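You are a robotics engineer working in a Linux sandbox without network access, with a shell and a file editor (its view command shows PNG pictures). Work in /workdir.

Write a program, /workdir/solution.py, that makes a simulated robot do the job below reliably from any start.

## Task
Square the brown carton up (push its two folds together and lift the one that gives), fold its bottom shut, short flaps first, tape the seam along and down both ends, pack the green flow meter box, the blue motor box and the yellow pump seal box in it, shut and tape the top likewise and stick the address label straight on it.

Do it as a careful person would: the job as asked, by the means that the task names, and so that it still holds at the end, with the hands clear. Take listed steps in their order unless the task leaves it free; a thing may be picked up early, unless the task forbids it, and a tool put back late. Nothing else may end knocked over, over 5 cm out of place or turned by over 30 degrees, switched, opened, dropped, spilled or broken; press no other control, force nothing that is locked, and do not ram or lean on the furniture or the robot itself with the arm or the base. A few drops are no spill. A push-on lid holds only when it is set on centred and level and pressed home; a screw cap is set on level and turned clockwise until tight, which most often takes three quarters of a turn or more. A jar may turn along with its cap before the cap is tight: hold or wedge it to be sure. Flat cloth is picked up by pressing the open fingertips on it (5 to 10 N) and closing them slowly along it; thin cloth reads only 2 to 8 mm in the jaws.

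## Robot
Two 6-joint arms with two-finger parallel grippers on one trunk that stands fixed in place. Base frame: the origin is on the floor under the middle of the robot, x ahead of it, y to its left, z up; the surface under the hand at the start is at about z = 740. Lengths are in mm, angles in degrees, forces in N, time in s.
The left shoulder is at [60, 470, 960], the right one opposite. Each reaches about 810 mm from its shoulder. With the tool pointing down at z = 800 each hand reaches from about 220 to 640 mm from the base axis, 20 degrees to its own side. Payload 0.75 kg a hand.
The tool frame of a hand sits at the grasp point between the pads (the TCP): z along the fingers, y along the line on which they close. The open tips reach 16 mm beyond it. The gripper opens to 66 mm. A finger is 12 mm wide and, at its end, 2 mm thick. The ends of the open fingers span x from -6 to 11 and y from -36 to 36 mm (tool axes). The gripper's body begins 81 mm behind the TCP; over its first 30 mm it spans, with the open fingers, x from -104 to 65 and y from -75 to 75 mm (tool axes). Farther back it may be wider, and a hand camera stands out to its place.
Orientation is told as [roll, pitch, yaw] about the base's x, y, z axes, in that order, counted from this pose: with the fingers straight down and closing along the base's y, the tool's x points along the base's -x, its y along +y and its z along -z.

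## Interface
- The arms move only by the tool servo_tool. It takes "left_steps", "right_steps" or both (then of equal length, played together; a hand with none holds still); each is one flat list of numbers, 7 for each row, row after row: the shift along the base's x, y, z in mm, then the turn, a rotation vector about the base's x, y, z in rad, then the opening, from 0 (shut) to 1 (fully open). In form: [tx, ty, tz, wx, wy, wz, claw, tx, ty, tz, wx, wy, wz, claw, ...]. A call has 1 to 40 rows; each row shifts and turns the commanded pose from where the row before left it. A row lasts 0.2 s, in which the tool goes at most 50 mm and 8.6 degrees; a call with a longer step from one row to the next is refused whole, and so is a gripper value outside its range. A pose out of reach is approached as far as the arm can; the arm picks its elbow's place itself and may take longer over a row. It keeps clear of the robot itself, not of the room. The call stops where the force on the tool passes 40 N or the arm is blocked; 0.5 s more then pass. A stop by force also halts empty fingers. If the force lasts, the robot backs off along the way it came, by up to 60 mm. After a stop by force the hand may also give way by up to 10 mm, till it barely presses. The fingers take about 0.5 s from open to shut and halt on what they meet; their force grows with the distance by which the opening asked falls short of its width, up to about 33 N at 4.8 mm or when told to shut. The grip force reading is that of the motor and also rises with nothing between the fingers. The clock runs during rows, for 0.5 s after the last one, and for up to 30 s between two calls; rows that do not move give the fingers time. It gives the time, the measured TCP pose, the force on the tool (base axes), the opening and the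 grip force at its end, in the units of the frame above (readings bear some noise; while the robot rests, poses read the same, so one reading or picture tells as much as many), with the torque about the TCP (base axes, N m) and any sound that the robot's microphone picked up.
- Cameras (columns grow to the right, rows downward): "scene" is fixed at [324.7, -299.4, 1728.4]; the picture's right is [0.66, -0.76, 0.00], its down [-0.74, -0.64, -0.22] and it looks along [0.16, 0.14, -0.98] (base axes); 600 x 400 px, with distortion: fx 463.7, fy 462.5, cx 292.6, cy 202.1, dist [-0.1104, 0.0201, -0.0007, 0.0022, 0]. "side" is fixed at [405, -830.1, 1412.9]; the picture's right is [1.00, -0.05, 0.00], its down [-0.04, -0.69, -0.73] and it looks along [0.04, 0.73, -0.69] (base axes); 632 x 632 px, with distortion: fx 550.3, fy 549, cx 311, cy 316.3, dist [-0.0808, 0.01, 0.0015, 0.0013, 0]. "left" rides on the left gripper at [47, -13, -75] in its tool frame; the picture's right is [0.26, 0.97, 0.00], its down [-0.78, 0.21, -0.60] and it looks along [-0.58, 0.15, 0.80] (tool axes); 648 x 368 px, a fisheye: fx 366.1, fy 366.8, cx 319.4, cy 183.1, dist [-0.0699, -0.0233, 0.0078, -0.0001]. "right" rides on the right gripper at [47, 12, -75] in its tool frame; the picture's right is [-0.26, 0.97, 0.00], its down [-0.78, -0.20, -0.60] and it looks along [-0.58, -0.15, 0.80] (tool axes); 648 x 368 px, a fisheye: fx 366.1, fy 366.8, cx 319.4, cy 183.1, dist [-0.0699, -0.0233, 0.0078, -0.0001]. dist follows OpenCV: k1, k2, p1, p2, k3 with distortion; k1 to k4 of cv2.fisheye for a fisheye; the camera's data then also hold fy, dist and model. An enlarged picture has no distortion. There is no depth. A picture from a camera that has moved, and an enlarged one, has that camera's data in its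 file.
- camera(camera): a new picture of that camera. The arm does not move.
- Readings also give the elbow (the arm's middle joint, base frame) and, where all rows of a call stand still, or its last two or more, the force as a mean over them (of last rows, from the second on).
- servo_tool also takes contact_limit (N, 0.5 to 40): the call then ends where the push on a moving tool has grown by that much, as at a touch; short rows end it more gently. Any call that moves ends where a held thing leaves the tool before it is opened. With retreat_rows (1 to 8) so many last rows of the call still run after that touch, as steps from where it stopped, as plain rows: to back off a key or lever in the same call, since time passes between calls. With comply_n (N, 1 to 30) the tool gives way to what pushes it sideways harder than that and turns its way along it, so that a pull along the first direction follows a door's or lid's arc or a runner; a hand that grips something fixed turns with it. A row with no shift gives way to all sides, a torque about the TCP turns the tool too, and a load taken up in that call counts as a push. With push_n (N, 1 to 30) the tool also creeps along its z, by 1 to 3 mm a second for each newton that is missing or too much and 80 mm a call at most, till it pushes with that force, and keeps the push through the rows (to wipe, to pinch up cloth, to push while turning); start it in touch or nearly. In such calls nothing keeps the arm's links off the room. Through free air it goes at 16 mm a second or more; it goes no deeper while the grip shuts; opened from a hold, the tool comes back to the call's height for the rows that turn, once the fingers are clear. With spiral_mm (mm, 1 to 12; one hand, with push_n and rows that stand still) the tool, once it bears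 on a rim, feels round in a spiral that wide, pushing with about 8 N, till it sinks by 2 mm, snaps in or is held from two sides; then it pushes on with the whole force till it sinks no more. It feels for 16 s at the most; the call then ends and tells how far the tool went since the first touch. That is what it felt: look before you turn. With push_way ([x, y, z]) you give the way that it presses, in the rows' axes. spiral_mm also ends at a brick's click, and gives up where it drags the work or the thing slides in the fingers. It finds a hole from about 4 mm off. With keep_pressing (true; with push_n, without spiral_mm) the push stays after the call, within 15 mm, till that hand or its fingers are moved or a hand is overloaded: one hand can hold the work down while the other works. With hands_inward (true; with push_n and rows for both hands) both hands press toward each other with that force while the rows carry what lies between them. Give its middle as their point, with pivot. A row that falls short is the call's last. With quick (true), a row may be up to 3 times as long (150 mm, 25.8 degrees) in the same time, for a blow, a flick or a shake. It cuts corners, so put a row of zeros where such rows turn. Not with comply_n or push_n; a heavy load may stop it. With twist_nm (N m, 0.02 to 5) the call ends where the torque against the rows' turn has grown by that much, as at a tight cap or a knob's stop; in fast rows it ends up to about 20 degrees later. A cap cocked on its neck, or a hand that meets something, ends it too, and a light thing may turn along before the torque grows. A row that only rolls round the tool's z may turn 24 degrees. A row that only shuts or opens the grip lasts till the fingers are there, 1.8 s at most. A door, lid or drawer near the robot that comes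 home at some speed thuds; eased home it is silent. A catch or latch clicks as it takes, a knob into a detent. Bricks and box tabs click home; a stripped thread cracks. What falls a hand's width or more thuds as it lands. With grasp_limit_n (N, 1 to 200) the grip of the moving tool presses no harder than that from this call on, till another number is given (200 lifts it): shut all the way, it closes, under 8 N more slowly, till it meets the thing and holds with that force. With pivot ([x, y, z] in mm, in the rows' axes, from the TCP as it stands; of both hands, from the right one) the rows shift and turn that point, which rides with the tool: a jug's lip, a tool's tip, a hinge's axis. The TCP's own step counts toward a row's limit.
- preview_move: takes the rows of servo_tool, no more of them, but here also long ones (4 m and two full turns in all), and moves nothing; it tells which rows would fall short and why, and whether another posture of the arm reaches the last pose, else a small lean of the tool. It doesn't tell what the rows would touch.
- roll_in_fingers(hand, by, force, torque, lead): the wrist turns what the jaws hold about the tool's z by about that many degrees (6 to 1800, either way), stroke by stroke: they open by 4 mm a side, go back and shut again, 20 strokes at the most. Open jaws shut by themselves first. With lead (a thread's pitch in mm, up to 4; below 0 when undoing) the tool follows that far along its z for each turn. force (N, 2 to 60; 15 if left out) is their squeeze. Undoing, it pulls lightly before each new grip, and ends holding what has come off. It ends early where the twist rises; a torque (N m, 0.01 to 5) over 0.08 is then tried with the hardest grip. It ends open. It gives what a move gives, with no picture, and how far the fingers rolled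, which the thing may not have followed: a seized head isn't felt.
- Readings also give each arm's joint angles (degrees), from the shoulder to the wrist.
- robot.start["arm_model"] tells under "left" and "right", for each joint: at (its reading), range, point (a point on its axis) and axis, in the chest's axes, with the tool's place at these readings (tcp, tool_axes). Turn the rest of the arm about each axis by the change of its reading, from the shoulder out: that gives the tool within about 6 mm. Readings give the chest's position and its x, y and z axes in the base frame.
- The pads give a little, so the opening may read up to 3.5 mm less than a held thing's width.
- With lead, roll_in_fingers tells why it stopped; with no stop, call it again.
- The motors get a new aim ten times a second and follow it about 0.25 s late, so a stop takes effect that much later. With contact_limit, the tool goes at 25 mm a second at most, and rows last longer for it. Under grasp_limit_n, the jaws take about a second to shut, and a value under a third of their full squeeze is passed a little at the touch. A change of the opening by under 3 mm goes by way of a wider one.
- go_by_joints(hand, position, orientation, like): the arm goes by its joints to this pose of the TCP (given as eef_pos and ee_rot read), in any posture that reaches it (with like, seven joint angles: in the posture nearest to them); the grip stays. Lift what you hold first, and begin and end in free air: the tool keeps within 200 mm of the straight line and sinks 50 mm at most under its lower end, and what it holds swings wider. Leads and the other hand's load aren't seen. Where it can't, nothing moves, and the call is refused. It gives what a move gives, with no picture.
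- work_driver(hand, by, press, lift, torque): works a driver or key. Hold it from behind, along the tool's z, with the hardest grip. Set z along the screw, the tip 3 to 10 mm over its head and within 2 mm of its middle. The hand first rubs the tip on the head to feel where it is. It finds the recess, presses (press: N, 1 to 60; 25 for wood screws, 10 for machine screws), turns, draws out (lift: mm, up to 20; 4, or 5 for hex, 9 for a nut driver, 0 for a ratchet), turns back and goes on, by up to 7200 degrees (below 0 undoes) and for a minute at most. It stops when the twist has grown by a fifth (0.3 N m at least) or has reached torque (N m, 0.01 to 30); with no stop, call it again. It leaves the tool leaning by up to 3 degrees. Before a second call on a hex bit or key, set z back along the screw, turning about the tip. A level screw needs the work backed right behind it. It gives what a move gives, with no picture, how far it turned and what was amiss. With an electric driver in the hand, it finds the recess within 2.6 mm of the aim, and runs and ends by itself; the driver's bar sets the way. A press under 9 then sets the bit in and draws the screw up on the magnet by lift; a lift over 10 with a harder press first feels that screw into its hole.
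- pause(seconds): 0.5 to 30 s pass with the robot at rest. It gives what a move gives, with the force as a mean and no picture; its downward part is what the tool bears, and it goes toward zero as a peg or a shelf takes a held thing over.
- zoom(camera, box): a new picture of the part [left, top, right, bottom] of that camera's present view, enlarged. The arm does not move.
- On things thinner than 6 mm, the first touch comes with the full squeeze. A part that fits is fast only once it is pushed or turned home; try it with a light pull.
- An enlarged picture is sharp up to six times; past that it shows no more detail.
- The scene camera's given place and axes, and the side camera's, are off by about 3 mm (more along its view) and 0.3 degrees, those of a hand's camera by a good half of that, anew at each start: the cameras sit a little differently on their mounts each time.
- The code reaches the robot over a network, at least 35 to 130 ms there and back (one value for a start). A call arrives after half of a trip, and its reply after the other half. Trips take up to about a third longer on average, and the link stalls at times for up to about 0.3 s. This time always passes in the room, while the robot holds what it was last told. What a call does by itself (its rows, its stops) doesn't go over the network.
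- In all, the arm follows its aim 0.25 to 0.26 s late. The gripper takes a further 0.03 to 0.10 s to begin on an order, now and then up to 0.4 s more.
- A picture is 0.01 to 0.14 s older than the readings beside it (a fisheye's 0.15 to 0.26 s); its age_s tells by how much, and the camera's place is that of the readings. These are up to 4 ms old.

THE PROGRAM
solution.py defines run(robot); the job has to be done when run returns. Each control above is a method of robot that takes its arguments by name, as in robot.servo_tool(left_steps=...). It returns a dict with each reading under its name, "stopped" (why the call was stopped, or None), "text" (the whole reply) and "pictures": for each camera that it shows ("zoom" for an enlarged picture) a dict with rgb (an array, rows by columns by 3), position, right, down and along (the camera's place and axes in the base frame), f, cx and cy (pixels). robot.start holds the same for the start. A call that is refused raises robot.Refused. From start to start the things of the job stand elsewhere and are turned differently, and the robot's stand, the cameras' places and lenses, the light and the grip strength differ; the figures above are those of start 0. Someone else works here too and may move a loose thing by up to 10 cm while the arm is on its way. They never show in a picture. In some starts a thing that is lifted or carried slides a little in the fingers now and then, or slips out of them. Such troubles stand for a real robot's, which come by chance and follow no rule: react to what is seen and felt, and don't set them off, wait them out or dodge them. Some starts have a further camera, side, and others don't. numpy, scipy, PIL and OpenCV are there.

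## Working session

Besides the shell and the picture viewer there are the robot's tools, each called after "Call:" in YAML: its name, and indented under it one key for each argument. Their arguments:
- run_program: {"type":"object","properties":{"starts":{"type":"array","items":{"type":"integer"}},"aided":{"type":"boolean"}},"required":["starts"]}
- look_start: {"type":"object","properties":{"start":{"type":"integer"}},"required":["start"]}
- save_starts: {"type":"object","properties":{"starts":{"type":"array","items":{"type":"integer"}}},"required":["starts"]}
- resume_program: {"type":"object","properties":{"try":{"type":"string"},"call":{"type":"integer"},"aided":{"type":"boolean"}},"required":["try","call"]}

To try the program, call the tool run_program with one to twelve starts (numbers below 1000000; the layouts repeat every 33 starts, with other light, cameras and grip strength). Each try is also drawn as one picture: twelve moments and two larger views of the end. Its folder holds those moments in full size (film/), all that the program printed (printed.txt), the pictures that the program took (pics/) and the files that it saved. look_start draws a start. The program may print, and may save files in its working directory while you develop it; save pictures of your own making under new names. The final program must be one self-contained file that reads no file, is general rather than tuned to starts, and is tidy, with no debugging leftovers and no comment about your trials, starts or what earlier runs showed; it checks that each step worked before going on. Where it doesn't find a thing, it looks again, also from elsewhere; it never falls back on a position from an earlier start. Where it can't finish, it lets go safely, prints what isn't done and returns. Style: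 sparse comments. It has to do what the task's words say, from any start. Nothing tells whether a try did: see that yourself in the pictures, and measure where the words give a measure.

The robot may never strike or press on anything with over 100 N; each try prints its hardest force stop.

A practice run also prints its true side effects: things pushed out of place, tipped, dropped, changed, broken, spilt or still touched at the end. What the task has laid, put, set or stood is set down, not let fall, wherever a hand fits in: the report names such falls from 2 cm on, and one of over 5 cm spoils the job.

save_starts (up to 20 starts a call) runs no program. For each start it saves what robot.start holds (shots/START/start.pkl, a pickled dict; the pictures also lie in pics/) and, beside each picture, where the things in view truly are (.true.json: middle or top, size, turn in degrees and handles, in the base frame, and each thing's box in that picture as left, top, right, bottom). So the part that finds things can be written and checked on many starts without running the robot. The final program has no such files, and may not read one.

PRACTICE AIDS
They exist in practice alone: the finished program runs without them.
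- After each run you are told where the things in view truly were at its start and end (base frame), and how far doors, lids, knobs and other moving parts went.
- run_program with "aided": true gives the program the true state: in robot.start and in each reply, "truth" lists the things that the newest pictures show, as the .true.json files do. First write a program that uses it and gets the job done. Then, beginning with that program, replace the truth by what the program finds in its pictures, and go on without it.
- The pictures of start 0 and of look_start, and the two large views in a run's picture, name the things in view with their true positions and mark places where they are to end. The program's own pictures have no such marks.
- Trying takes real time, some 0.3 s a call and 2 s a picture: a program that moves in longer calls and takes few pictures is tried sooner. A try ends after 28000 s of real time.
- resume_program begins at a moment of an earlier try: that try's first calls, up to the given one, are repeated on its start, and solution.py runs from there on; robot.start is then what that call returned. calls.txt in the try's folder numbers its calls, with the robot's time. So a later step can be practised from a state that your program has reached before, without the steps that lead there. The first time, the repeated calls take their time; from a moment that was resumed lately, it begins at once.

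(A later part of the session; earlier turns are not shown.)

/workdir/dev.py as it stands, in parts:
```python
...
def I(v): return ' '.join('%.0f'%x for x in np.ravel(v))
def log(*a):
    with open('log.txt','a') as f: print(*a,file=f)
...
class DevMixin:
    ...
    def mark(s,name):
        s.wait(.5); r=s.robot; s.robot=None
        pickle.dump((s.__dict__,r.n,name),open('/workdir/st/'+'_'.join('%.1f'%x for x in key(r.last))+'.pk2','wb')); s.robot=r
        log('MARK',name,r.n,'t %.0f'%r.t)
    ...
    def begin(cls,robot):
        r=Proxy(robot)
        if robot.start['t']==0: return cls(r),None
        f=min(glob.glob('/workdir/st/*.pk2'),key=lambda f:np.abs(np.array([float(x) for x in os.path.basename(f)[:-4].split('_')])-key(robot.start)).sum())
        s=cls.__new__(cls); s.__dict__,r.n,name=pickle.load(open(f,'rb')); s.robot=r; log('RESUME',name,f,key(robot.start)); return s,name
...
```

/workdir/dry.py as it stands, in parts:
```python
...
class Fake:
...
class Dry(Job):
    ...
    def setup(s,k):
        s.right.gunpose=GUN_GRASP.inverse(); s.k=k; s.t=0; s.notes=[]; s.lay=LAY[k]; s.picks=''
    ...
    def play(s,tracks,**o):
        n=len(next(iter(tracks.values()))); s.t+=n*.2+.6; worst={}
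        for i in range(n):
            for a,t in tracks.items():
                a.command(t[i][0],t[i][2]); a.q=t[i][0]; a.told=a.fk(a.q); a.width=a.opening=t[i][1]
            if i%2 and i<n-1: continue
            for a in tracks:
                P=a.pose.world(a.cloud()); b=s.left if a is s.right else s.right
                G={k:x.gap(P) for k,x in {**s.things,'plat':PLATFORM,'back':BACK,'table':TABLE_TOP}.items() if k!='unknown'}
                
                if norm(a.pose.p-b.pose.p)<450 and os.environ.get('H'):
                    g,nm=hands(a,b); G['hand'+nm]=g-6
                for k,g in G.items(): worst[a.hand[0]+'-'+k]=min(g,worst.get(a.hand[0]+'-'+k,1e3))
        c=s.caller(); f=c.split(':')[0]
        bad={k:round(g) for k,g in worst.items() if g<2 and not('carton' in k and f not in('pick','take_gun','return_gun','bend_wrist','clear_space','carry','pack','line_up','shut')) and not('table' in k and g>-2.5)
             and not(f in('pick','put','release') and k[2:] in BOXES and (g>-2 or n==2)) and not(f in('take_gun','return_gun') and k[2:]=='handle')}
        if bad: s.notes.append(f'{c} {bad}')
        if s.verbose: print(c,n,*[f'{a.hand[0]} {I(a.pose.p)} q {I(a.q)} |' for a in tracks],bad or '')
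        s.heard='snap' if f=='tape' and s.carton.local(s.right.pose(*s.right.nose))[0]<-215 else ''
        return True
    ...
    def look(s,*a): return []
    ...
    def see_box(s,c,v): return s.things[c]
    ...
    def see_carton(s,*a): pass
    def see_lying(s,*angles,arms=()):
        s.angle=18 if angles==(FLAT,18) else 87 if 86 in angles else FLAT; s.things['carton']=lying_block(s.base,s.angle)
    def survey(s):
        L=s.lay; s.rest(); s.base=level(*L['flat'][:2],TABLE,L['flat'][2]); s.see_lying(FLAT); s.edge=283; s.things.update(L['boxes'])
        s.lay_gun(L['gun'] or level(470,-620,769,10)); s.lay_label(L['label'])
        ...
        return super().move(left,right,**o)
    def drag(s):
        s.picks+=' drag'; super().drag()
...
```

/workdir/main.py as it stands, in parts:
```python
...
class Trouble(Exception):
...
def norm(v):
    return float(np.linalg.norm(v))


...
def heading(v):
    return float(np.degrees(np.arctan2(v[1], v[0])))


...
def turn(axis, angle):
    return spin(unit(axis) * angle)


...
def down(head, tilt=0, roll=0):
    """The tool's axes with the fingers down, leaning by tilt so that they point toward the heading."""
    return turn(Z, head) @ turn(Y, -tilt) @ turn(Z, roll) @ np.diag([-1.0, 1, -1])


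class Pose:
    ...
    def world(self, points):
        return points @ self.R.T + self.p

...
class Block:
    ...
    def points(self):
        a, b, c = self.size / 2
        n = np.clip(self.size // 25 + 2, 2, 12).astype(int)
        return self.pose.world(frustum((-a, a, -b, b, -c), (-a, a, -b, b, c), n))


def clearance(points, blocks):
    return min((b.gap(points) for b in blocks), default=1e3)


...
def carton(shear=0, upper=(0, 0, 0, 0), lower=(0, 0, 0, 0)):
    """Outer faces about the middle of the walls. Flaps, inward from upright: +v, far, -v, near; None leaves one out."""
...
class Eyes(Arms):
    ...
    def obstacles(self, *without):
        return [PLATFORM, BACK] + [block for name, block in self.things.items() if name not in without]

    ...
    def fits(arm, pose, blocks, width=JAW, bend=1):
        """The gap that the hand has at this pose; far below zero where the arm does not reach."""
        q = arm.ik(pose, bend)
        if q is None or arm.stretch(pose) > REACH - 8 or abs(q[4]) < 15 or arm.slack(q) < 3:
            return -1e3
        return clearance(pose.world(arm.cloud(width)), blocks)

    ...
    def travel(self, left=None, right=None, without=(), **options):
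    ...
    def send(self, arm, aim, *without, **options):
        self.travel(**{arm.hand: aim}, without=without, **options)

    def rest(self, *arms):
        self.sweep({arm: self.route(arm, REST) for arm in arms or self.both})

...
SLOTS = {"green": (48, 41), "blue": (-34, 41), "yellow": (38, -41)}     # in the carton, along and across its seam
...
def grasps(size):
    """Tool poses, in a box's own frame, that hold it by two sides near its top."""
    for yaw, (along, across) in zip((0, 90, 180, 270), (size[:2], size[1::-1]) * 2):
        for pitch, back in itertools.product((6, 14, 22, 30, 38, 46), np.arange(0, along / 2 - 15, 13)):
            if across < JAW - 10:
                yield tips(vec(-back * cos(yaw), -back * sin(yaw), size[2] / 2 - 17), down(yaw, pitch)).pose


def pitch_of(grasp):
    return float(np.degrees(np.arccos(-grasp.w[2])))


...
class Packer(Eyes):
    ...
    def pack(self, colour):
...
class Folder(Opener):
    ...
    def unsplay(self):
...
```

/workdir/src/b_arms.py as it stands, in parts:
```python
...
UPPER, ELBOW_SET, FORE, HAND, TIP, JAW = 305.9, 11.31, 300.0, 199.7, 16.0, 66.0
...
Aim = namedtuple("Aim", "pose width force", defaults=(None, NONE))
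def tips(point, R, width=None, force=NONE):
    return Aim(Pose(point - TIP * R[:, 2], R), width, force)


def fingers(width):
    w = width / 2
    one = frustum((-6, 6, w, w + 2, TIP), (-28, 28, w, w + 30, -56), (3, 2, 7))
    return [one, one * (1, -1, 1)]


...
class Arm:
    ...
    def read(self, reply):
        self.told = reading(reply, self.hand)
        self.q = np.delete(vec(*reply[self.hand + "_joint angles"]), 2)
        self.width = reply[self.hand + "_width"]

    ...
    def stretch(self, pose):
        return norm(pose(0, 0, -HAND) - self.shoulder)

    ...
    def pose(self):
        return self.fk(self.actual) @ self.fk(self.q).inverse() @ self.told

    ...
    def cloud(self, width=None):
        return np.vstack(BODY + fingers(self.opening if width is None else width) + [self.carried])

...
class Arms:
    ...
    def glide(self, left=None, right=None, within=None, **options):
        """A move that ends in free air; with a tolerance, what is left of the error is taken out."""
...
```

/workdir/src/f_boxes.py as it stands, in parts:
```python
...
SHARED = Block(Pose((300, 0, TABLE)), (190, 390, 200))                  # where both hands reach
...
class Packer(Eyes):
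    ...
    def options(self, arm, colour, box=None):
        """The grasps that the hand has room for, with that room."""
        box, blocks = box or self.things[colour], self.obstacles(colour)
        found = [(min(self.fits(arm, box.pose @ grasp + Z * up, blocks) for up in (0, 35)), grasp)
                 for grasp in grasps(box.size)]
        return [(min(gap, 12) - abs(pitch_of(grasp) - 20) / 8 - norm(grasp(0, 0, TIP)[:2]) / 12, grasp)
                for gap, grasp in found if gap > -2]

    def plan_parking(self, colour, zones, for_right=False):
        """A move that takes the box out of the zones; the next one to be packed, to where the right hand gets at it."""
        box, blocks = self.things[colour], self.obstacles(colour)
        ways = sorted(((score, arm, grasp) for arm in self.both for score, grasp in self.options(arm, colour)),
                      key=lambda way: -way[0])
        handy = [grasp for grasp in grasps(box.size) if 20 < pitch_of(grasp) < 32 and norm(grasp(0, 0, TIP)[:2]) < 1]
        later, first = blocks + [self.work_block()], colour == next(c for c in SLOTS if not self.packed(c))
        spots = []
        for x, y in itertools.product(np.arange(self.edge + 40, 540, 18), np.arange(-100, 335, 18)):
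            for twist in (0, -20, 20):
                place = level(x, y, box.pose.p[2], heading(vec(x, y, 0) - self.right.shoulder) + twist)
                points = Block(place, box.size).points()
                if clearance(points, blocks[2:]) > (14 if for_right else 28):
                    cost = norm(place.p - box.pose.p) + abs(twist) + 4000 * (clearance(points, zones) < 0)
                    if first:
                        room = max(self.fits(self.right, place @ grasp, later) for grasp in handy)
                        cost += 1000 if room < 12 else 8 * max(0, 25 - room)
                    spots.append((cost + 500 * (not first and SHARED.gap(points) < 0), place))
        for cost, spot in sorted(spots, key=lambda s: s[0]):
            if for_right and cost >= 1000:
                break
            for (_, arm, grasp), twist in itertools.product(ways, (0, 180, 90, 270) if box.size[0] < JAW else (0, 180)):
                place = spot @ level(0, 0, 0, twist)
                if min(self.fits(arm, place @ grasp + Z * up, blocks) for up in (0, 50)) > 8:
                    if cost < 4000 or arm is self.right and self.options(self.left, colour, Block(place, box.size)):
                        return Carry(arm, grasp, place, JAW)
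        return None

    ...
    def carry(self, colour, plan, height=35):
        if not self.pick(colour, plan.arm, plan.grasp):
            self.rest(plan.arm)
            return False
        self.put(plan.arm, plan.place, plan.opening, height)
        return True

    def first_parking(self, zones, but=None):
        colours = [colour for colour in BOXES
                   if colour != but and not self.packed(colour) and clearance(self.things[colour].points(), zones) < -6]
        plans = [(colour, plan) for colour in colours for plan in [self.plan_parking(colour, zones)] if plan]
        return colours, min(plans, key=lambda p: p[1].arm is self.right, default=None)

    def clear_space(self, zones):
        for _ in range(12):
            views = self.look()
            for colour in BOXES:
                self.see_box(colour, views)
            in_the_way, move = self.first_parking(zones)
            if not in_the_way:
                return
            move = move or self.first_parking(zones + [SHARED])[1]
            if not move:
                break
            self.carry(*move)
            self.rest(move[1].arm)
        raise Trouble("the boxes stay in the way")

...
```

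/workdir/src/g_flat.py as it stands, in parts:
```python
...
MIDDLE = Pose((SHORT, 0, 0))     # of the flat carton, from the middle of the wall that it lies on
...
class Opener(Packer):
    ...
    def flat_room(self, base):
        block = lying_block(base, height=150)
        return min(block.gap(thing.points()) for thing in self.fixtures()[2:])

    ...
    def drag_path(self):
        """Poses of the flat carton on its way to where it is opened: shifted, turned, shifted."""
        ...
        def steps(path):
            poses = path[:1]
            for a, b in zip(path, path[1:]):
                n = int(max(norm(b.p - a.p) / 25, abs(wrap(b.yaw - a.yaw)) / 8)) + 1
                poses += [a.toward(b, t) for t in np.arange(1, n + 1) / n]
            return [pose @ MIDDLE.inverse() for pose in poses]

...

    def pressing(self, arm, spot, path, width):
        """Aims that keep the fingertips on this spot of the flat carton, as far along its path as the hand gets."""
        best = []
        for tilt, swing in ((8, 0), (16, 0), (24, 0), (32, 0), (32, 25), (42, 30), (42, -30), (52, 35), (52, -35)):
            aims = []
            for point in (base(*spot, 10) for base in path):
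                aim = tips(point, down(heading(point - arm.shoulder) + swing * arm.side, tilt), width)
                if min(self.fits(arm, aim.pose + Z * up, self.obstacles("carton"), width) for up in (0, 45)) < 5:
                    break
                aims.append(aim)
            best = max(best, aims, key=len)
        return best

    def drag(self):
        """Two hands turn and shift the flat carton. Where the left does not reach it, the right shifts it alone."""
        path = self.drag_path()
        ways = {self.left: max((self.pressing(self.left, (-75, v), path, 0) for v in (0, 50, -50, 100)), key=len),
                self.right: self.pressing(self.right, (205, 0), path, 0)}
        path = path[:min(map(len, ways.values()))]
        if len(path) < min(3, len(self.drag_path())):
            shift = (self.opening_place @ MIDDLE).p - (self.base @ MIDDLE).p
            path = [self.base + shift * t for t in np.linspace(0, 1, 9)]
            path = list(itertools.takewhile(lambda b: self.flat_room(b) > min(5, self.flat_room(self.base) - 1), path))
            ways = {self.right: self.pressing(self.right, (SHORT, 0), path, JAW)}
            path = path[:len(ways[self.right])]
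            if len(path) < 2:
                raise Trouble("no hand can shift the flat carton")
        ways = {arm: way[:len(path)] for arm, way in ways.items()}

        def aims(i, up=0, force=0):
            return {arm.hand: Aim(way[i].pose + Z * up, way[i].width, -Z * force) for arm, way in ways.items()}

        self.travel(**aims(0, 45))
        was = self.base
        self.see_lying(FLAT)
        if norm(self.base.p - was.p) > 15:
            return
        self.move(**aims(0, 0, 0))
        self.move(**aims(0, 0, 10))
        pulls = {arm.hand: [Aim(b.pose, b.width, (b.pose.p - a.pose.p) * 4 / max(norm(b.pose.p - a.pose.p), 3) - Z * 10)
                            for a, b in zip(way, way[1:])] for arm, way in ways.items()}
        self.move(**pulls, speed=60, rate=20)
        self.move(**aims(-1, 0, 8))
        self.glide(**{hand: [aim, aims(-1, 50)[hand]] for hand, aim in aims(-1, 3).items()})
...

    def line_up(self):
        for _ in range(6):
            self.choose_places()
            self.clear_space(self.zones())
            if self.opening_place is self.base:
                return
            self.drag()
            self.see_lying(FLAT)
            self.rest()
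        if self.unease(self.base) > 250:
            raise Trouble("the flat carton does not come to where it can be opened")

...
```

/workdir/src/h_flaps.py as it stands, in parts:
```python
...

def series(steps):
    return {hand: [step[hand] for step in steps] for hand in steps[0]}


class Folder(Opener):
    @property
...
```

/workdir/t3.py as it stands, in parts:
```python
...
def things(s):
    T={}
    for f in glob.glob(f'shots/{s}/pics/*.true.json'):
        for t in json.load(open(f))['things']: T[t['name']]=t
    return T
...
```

```bash
cd /workdir; ./mk; cat > t8.py <<'E'
from dry import *
for k,c in ((0,'blue'),(3,'yellow'),(6,'blue'),(12,'yellow'),(26,'yellow'),(17,'green')):
    s=Dry(Fake(k)); s.setup(k); s.survey()
    b=s.things[c]; print(k,c,I([*b.pose.p[:2],b.pose.yaw]),I(b.size),'label',I([*s.label.p[:2],s.label.yaw]),'flat',I([*s.base.p[:2],s.base.yaw]),[(o,I([*s.things[o].pose.p[:2]])) for o in BOXES if o!=c])
    for a in s.both:
        R={}
        for g in grasps(b.size):
            if norm(g(0,0,TIP)[:2])>1: continue
            p=b.pose@g; q=a.ik(p); st=a.stretch(p+Z*35)
            if st>REACH+25: continue
            G={n:x.gap(p.world(a.cloud(JAW))) for n,x in {**s.things,'back':BACK}.items() if n!=c}
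            n=min(G,key=G.get)
            print('   ',a.hand[0],'hd %.0f p%.0f'%(heading(p.w),pitch_of(g)),'st %.0f %.0f'%(a.stretch(p),st),None if q is None else I(q[3:]),n,'%.0f'%G[n])
E
./py t8.py
```

```text
0 blue 574 -26 -4 50 50 40 label 533 118 -7 flat 444 -202 -72 [('green', '384 -12'), ('yellow', '324 104')]
    l hd -4 p38 st 619 619 None feeder 7
    l hd -4 p46 st 606 604 None feeder 8
    r hd -4 p30 st 608 608 None feeder 16
    r hd -4 p38 st 593 593 None feeder 7
    r hd -4 p46 st 582 580 -50 51 82 feeder 8
    r hd 86 p30 st 608 609 None carton 25
    r hd 86 p38 st 594 593 None carton 22
    r hd 86 p46 st 582 581 50 52 -82 carton 19
3 yellow 555 5 -178 75 52 28 label 518 160 0 flat 455 -151 -90 [('green', '321 191'), ('blue', '414 177')]
    l hd 2 p30 st 608 608 None carton 8
    l hd 2 p38 st 594 593 None carton 7
    l hd 2 p46 st 583 581 None carton 5
    r hd 2 p30 st 610 610 None carton 8
    r hd 2 p38 st 595 594 None carton 7
    r hd 2 p46 st 583 580 None carton 5
6 blue 580 19 104 50 50 40 label 568 160 0 flat 480 -130 -90 [('green', '340 173'), ('yellow', '415 55')]
    l hd -76 p30 st 603 604 None feeder -5
    l hd -76 p38 st 585 585 34 48 -60 feeder -19
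    l hd -76 p46 st 570 568 50 41 -76 feeder -31
    l hd 14 p38 st 622 622 None carton 8
    l hd 14 p46 st 614 613 None carton 8
    r hd 14 p30 st 622 622 None carton 8
    r hd 14 p38 st 602 601 None carton 8
    r hd 14 p46 st 585 583 None carton 8
12 yellow 613 98 -163 75 52 28 label 594 225 17 flat 420 -49 -69 [('green', '399 323'), ('blue', '318 185')]
    l hd 17 p22 st 619 619 None feeder 8
    l hd 17 p30 st 604 604 None feeder 8
    l hd 17 p38 st 593 592 None feeder 12
    l hd 17 p46 st 584 582 None carton 15
26 yellow 551 -66 142 75 52 28 label 518 60 0 flat 430 -230 -90 [('green', '353 140'), ('blue', '436 23')]
    l hd -38 p30 st 621 621 None feeder -16
    l hd -38 p38 st 598 596 None feeder -25
    l hd -38 p46 st 577 575 -23 23 30 feeder -29
    r hd -38 p22 st 623 624 None feeder -9
    r hd -38 p30 st 622 622 None feeder -16
    r hd -38 p38 st 622 621 None feeder -25
    r hd -38 p46 st 624 621 None feeder -29
17 green 545 35 -25 95 48 38 label 493 206 -34 flat 573 -229 -138 [('yellow', '352 162'), ('blue', '398 41')]
    l hd -25 p14 st 602 604 None feeder 0
    l hd -25 p22 st 575 576 -9 51 24 feeder 1
    l hd -25 p30 st 549 550 -17 36 31 feeder -1
    l hd -25 p38 st 527 526 -33 24 47 feeder -0
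    l hd -25 p46 st 507 505 -66 17 81 feeder -9
```

```bash
cd /workdir; python3 - <<'E'
import re
f=open('src/f_boxes.py').read()
f=f.replace('''    def plan_parking(self''','''    def pressing(self, arm, points, width, name):
        """Aims that keep the fingertips on a thing as they go through these points, as far as the hand gets."""
        best = []
        for tilt, swing in ((8, 0), (16, 0), (24, 0), (32, 0), (32, 25), (42, 30), (42, -30), (42, 0), (52, 35), (52, -35)):
            aims = []
            for point in points:
                aim = tips(point, down(heading(point - arm.shoulder) + swing * arm.side, tilt), width)
                if min(self.fits(arm, aim.pose + Z * up, self.obstacles(name), width) for up in (0, 40)) < 5:
                    break
                aims.append(aim)
            best = max(best, aims, key=len)
        return best

    def slide(self, ways, force):
        """Presses the fingertips on a thing and takes it along their ways."""
        def aims(i, up=0, press=0):
            return {hand: Aim(way[i].pose + Z * up, way[i].width, -Z * press) for hand, way in ways.items()}

        self.glide(**aims(0, 15), within=3)
        self.move(**series([aims(0), aims(0, 0, force)]), speed=60)
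        pulls = {hand: [Aim(b.pose, b.width, force * (0.4 * shift / max(norm(shift), 3) - Z))
                        for a, b in zip(way, way[1:]) for shift in [b.pose.p - a.pose.p]] for hand, way in ways.items()}
        self.move(**pulls, speed=60, rate=20)
        self.move(**aims(-1, 0, force * 0.8))
        self.glide(**series([aims(-1, 3), aims(-1, 50)]))

    def pull(self, colour):
        """Slides a box that no hand can grip to where one can. False if there is no such way."""
        box, blocks = self.things[colour], self.obstacles(colour)
        need = min(8, clearance(box.points(), blocks) - 1)
        for length, way in itertools.product((60, 90, 120, 40), (180, 160, 200, 140, 220, 120, 240, 90, 270)):
            path = [Block(box.pose + turn(Z, way) @ X * d, box.size) for d in np.linspace(0, length, 5)]
            if min(clearance(b.points(), blocks) for b in path) < need or path[-1].pose.p[0] < self.edge + 50:
                continue
            if all(any(self.options(arm, colour, b) for arm in self.both) for b in path[-2:]):
                for arm in self.both:
                    aims = self.pressing(arm, [b.pose(0, 0, b.size[2] / 2 + 3) for b in path], 0, colour)
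                    if len(aims) == len(path):
                        self.send(arm, Aim(aims[0].pose + Z * 40, 0))
                        if norm(self.see_box(colour, self.look()).pose.p - box.pose.p) < 8:
                            self.slide({arm.hand: aims}, 5)
                            self.things[colour] = path[-1]
                        self.rest(arm)
                        return True
        return False

    def plan_parking(self''',1)
f=f.replace('''            move = move or self.first_parking(zones + [SHARED])[1]
            if not move:
                break
            self.carry(*move)
            self.rest(move[1].arm)
''','''            stuck = [c for c in in_the_way if not any(self.options(arm, c) for arm in self.both)]
            if not move and any(map(self.pull, stuck)):
                continue
            move = move or self.first_parking(zones + [SHARED])[1]
            if not move:
                break
            self.carry(*move)
            self.rest(move[1].arm)
''')
open('src/f_boxes.py','w').write(f)
g=open('src/g_flat.py').read()
a=g.index('    def pressing(self'); b=g.index('    def line_up')
g=g[:a]+'''    def drag(self):
        """Two hands turn and shift the flat carton. Where the left does not reach it, the right shifts it alone."""
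        def on(arm, spot, width):
            return self.pressing(arm, [base(*spot, 10) for base in path], width, "carton")

        was, path = self.base, self.drag_path()
        ways = dict(left=max((on(self.left, (-75, v), 0) for v in (0, 50, -50, 100)), key=len),
                    right=on(self.right, (205, 0), 0))
        if min(map(len, ways.values())) < min(3, len(path)):
            shift = (self.opening_place @ MIDDLE).p - (was @ MIDDLE).p
            path = [was + shift * t for t in np.linspace(0, 1, 9)]
            path = list(itertools.takewhile(lambda base: self.flat_room(base) > min(5, self.flat_room(was) - 1), path))
            ways = dict(right=on(self.right, (SHORT, 0), JAW))
        count = min(map(len, ways.values()))
        if count < 2:
            raise Trouble("no hand can shift the flat carton")
        self.travel(**{hand: Aim(way[0].pose + Z * 40, way[0].width) for hand, way in ways.items()})
        self.see_lying(FLAT)
        if norm(self.base.p - was.p) < 15:
            self.slide({hand: way[:count] for hand, way in ways.items()}, 10)
            self.base = path[count - 1]

'''+g[b:]
open('src/g_flat.py','w').write(g)
h=open('src/h_flaps.py').read()
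s='''def series(steps):
    return {hand: [step[hand] for step in steps] for hand in steps[0]}


'''
h=h.replace(s,''); open('src/h_flaps.py','w').write(h)
b=open('src/b_arms.py').read()
b=b.replace('def fingers(width):',s+'def fingers(width):'); open('src/b_arms.py','w').write(b)
d=open('dry.py').read()
d=d.replace("    def drag(s):","    def slide(s,w,f):\n        s.picks+=' slide'+''.join(h[0] for h in w); super().slide(w,f)\n    def dragx(s):")
d=d.replace("f in('pick','put','release')","f in('pick','put','release','slide')")
open('dry.py','w').write(d)
E
./mk; (N=4 ./py dry.py $(seq 0 16) > /tmp/a.txt 2>&1 &  N=4 ./py dry.py $(seq 17 32) > /tmp/b.txt 2>&1; wait); cat /tmp/a.txt /tmp/b.txt | cut -c1-260
```

```text
0 765s 420 -150 -90 0  Lg30>431,152 slider Lb38>539,242 slidelr Ly22>323,242 Lg22>359,152 [10] Rg22>454,-120 Lb22>323,152 [6] Rb30>383,-79 Ly22>323,152 [2] Ry30>407,-182 => ok
      fold_shorts:1460 left stretch 614
      tape:1651 {'r-plat': -3}
      stick_label:1674 {'l-label': -2}
1 742s 420 -120 -90 15  Lg22>323,152 Ly22>449,170 Rb22>449,26 Lb22>395,242 slidelr [10] Rg22>454,-110 Lb22>323,152 [6] Rb30>383,-69 Ly22>323,152 [2] Ry30>407,-172 => ok
      pick:1048 {'r-carton': 1}
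      tape:1651 {'r-plat': -3}
      stick_label:1674 {'l-label': -2}
2 382s 420 -105 -90 22  Ly22>323,242 Lb22>539,260 slidelr => packing: the green box does not get into the carton @ pack_all:[1732, 1119]
3 732s 420 -150 -100 30  slidel Ly22>449,278 slidelr Lg22>323,152 [10] Rg22>454,-110 Lb22>323,152 [6] Rb30>383,-69 Ly22>323,152 [2] Ry30>407,-172 => ok
      tape:1651 {'r-plat': -3}
      stick_label:1674 {'l-label': -2}
4 727s 420 -150 -90 2  Ly30>449,134 Lb22>395,224 Rg30>341,134 slider slidelr [8] Rg22>439,-120 Lb22>323,170 [6] Rb30>368,-79 Ly22>323,152 [2] Ry30>392,-182 => sticking the label on: the left hand cannot reach [522. -65. 825.] @ stick_label:[1671, 815, 809]
      tape:1651 {'r-plat': -8}
      tape:1651 {'r-plat': -10}
      tape:1657 {'r-plat': -3}
5 709s 390 -150 -80 138  Ry22>377,8 Ly14>431,260 slidelr [10] Rg22>454,-110 Lb22>323,152 [6] Rb30>383,-69 Ly22>323,152 [2] Ry30>407,-172 => ok
      tape:1651 {'r-plat': -3}
      stick_label:1674 {'l-label': -2}
6 730s 420 -150 -90 0  Ly22>449,134 slidel Rb30>521,44 slidelr [9] Rg30>454,-110 Lb14>323,152 [6] Rb30>383,-69 Ly22>323,152 [2] Ry30>407,-172 => ok
      return_gun:1614 {'r-back': 1}
      release:1062 {'r-back': 1}
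      tape:1651 {'r-plat': -3}
      stick_label:1674 {'l-label': -2}
7 724s 436 -91 -94 128  Ly22>467,188 Lb22>431,98 Lg14>323,152 [10] Rg22>454,-110 Lb30>323,152 [6] Rb30>383,-69 Ly22>323,152 [2] Ry30>407,-172 => ok
      take_gun:1578 {'r-roll': 1}
      tape:1651 {'r-plat': -3}
      stick_label:1674 {'l-label': -2}
8 758s 417 -150 -88 9  Lg22>323,224 Ly46>431,242 slider Lb14>377,332 Lg22>323,152 [10] Rg22>454,-110 Lb22>323,152 [6] Rb30>383,-69 Ly22>323,152 [2] Ry30>407,-172 => ok
      pick:1040 {'l-feeder': 1}
      tape:1651 {'r-plat': -3}
      stick_label:1674 {'l-label': -2}
9 762s 420 -150 -90 0  Lg22>431,152 Lb22>377,278 slidelr Ly22>467,278 Lg22>323,170 [10] Rg22>439,-110 Lb22>323,170 [6] Rb30>368,-69 Ly22>323,152 [2] Ry30>392,-172 => ok
      tape:1651 {'r-plat': -8}
      tape:1651 {'r-plat': -10}
      tape:1657 {'r-plat': -3}
      stick_label:1674 {'l-label': -2}
10 702s 420 -150 -100 30  Ry30>485,62 Ly6>467,278 slidelr [10] Rg38>454,-110 Lb22>323,152 [6] Rb30>383,-69 Ly22>323,152 [2] Ry30>407,-172 => ok
      tape:1651 {'r-plat': -3}
      stick_label:1674 {'l-label': -2}
11 705s 420 -150 -90 0  Lb14>521,44 slidelr Lg22>323,152 [10] Rg22>454,-110 Lb14>323,152 [6] Rb30>383,-69 Ly22>323,152 [2] Ry30>407,-172 => ok
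      tape:1651 {'r-plat': -3}
      stick_label:1674 {'l-label': -2}
12 743s 420 -45 -100 83  slidel Ly22>485,224 slidelr Lb22>323,242 Lg22>341,152 [10] Rg22>454,-110 Lb22>323,152 [6] Rb30>383,-69 Ly30>323,152 [2] Ry30>407,-172 => ok
      tape:1651 {'r-plat': -3}
      stick_label:1674 {'l-label': -2}
13 726s 420 -135 -90 8  Ly22>485,152 slidelr Lb38>449,62 Lg22>323,152 [10] Rg22>454,-110 Lb38>323,152 [6] Rb30>383,-69 Ly22>323,152 [2] Ry30>407,-172 => ok
      take_gun:1589 {'r-back': 2}
      return_gun:1614 {'r-back': 0}
      release:1062 {'r-back': 0}
      tape:1651 {'r-plat': -3}
14 410s 405 -150 -90 66  Ly22>449,134 Rg38>521,62 slider slidelr Lb22>323,242 => packing: the green box does not get into the carton @ pack_all:[1732, 1119]
      pick:1040 {'r-label': 1}
15 711s 420 -150 -100 30  Lg22>323,152 Ly22>485,134 slidelr [10] Rg22>454,-110 Lb22>323,152 [6] Rb30>383,-69 Ly22>323,152 [2] Ry30>407,-172 => ok
      tape:1651 {'r-plat': -3}
      stick_label:1674 {'l-label': -2}
16 745s 420 -150 -90 0  Ly46>485,170 Lb22>521,44 slider slidelr Lg22>323,152 [10] Rg22>454,-110 Lb30>323,152 [6] Rb30>383,-69 Ly22>323,152 [2] Ry30>407,-172 => ok
      tape:1651 {'r-plat': -3}
      stick_label:1674 {'l-label': -2}
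17 108s 420 -150 -90 0  Lb14>413,242 slider slider slider slider slider slider => making room: the flat carton does not come to where it can be opened @ line_up:[1272]
18 750s 420 -150 -100 32  Lb14>395,224 Ry38>467,8 Ly14>521,278 slidelr slidelr [9] Rg22>454,-110 Lb14>323,152 [6] Rb30>383,-69 Ly22>323,152 [2] Ry30>407,-172 => ok
      overbend:1315 {'l-feeder': -1}
      tape:1651 {'r-plat': -3}
      stick_label:1674 {'l-label': -2}
19 767s 420 -150 -90 0  Lb22>431,134 Rg22>323,152 Ry30>431,26 Ly6>521,188 slider slidelr [10] Rg22>454,-110 Lb22>323,152 [6] Rb30>383,-69 Ly22>323,152 [2] Ry30>407,-172 => ok
      pick:1040 {'l-label': 0}
      tape:1651 {'r-plat': -3}
      stick_label:1674 {'l-label': -2}
20 695s 420 -105 -90 23  Lg22>323,152 slidelr [10] Rg22>454,-110 Lb22>323,152 [6] Rb30>383,-69 Ly22>323,152 [2] Ry30>407,-172 => ok
      take_gun:1589 {'r-back': -15}
      take_gun:1590 {'r-back': -5}
      return_gun:1613 {'r-back': -13}
      return_gun:1614 {'r-back': -15}
21 762s 420 -150 -80 30  Lg22>467,188 Lb30>395,242 slider slidelr Ly22>323,296 Lg22>323,152 [10] Rg22>454,-110 Lb22>323,152 [6] Rb30>383,-69 Ly22>323,152 [2] Ry30>407,-172 => ok
      pick:1039 {'l-label': -1}
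      pick:1040 {'l-label': -1}
      tape:1651 {'r-plat': -3}
      stick_label:1674 {'l-label': -2}
22 757s 420 -150 -90 0  Lg22>323,152 Lb22>431,134 Ry22>449,-28 Ly38>467,224 slidelr [10] Rg22>454,-110 Lb22>323,152 [6] Rb30>383,-69 Ly22>323,152 [2] Ry30>407,-172 => ok
      pick:1039 {'l-label': -1}
      pick:1040 {'l-feeder': 2}
      pick:1041 {'l-feeder': 2}
      pick:1048 {'l-label': 0, 'l-feeder': 2}
23 705s 420 -150 -90 2  Lb22>431,134 slidelr Lg22>323,134 [10] Rg22>454,-110 Lb22>323,134 [7] Rb22>383,-69 Ly22>323,152 [2] Ry30>407,-172 => ok
      tape:1651 {'r-plat': -3}
      stick_label:1674 {'l-label': -2}
24 676s 380 -180 -90 121  Ly22>395,242 Lg22>341,152 [10] Rg22>454,-110 [7] Rb22>383,-69 Ly22>323,152 [2] Ry30>407,-172 => ok
      tape:1651 {'r-plat': -3}
      stick_label:1674 {'l-label': -2}
25 710s 420 -150 -100 30  Ly22>431,242 slidelr Lg22>323,152 [10] Rg22>454,-110 Lb22>323,152 [6] Rb30>383,-69 Ly22>323,152 [2] Ry30>407,-172 => ok
      tape:1651 {'r-plat': -3}
      stick_label:1674 {'l-label': -2}
26 755s 420 -150 -80 30  Lb22>449,188 slider Ly30>539,242 slider slidelr Lg22>323,152 [10] Rg22>454,-110 Lb22>323,152 [6] Rb30>383,-69 Ly22>323,152 [2] Ry30>407,-172 => ok
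      put:1054 {'l-label': -1}
      tape:1651 {'r-plat': -3}
      stick_label:1674 {'l-label': -2}
27 680s 420 -135 -90 8  slidelr Lg22>323,134 [10] Rg22>454,-110 Lb14>323,152 [6] Rb30>383,-69 Ly6>323,152 [2] Ry30>407,-172 => ok
      tape:1651 {'r-plat': -3}
      stick_label:1674 {'l-label': -2}
28 701s 414 -150 -86 18  Ly22>449,134 slider Lg22>323,152 [10] Rg22>454,-110 Lb22>323,152 [6] Rb30>383,-69 Ly22>323,152 [2] Ry30>407,-172 => ok
      tape:1651 {'r-plat': -3}
      stick_label:1674 {'l-label': -2}
29 729s 420 -150 -80 30  Ly6>341,242 Lb22>431,242 slidelr Lg22>323,134 [10] Rg22>454,-110 Lb22>323,152 [6] Rb30>383,-69 Ly22>323,152 [2] Ry30>407,-172 => ok
      pick:1048 {'l-label': 0}
      tape:1651 {'r-plat': -3}
      stick_label:1674 {'l-label': -2}
30 716s 420 -150 -90 0  Ly22>449,134 Rb30>521,44 slidelr Lg22>323,152 [10] Rg22>454,-110 Lb22>323,152 [6] Rb30>383,-69 Ly22>323,152 [2] Ry30>407,-172 => sticking the label on: the left hand cannot reach [509.  46. 825.] @ stick_label:[1671, 815, 809]
      pick:1039 {'l-label': -2}
      pick:1040 {'l-label': -2}
      tape:1651 {'r-plat': -3}
31 705s 420 -90 -90 30  Ly22>485,278 slidelr Lg22>323,152 [10] Rg22>454,-110 Lb22>323,152 [6] Rb30>383,-69 Ly22>323,152 [2] Ry30>407,-172 => ok
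      tape:1651 {'r-plat': -3}
      stick_label:1674 {'l-label': -2}
32 731s 420 -150 -90 0  Ly22>431,278 slidelr Lb22>323,242 Lg22>341,152 [10] Rg22>454,-110 Lb22>323,152 [6] Rb30>383,-69 Ly22>323,152 [2] Ry30>407,-172 => ok
      pick:1048 {'l-label': 0}
      tape:1651 {'r-plat': -3}
      stick_label:1674 {'l-label': -2}
```

```bash
cd /workdir; cat > devsol.py <<'E'
import sys; sys.path.insert(0,'/workdir')
from dev import *
STOP=open('/workdir/stop.txt').read().strip()
class D(DevMixin,Job):
    def steps(s):
        return [('survey',s.survey),('room',s.line_up),('square',s.square_up),('stand',s.stand_up),('shut1',s.shut),('tape1',s.tape),('flip',s.turn_over),
                ('splay',s.splay),*[(c,lambda c=c:s.pack(c)) for c in SLOTS],('unsplay',lambda:(s.see_carton(),s.unsplay())),('shut2',s.shut),('tape2',s.tape),('label',s.stick_label)]
def run(robot):
    s,name=D.begin(robot); S=s.steps(); N=[n for n,_ in S]
    for n,f in S[N.index(name)+1 if name else 0:]:
        try: f()
        except Exception as e:
            tb=traceback.format_exc(); log(tb); print(n,repr(e)[:200],[f.lineno for f in traceback.extract_tb(e.__traceback__)][1:4]); s.look(); return
        s.mark(n)
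        if n==STOP: return
E
cp devsol.py solution.py; echo stand > stop.txt; cat rl
```

```text
#!/bin/bash
# rl run start [grep]
r=${1:-$(ls /workdir/runs | tail -1 | cut -d_ -f1)}
for d in /workdir/runs/${r}_start${2:-*}; do echo "== $(basename $d)"; grep -E -- "${3:-.}" $d/log.txt | cut -c1-${W:-220}; done
```

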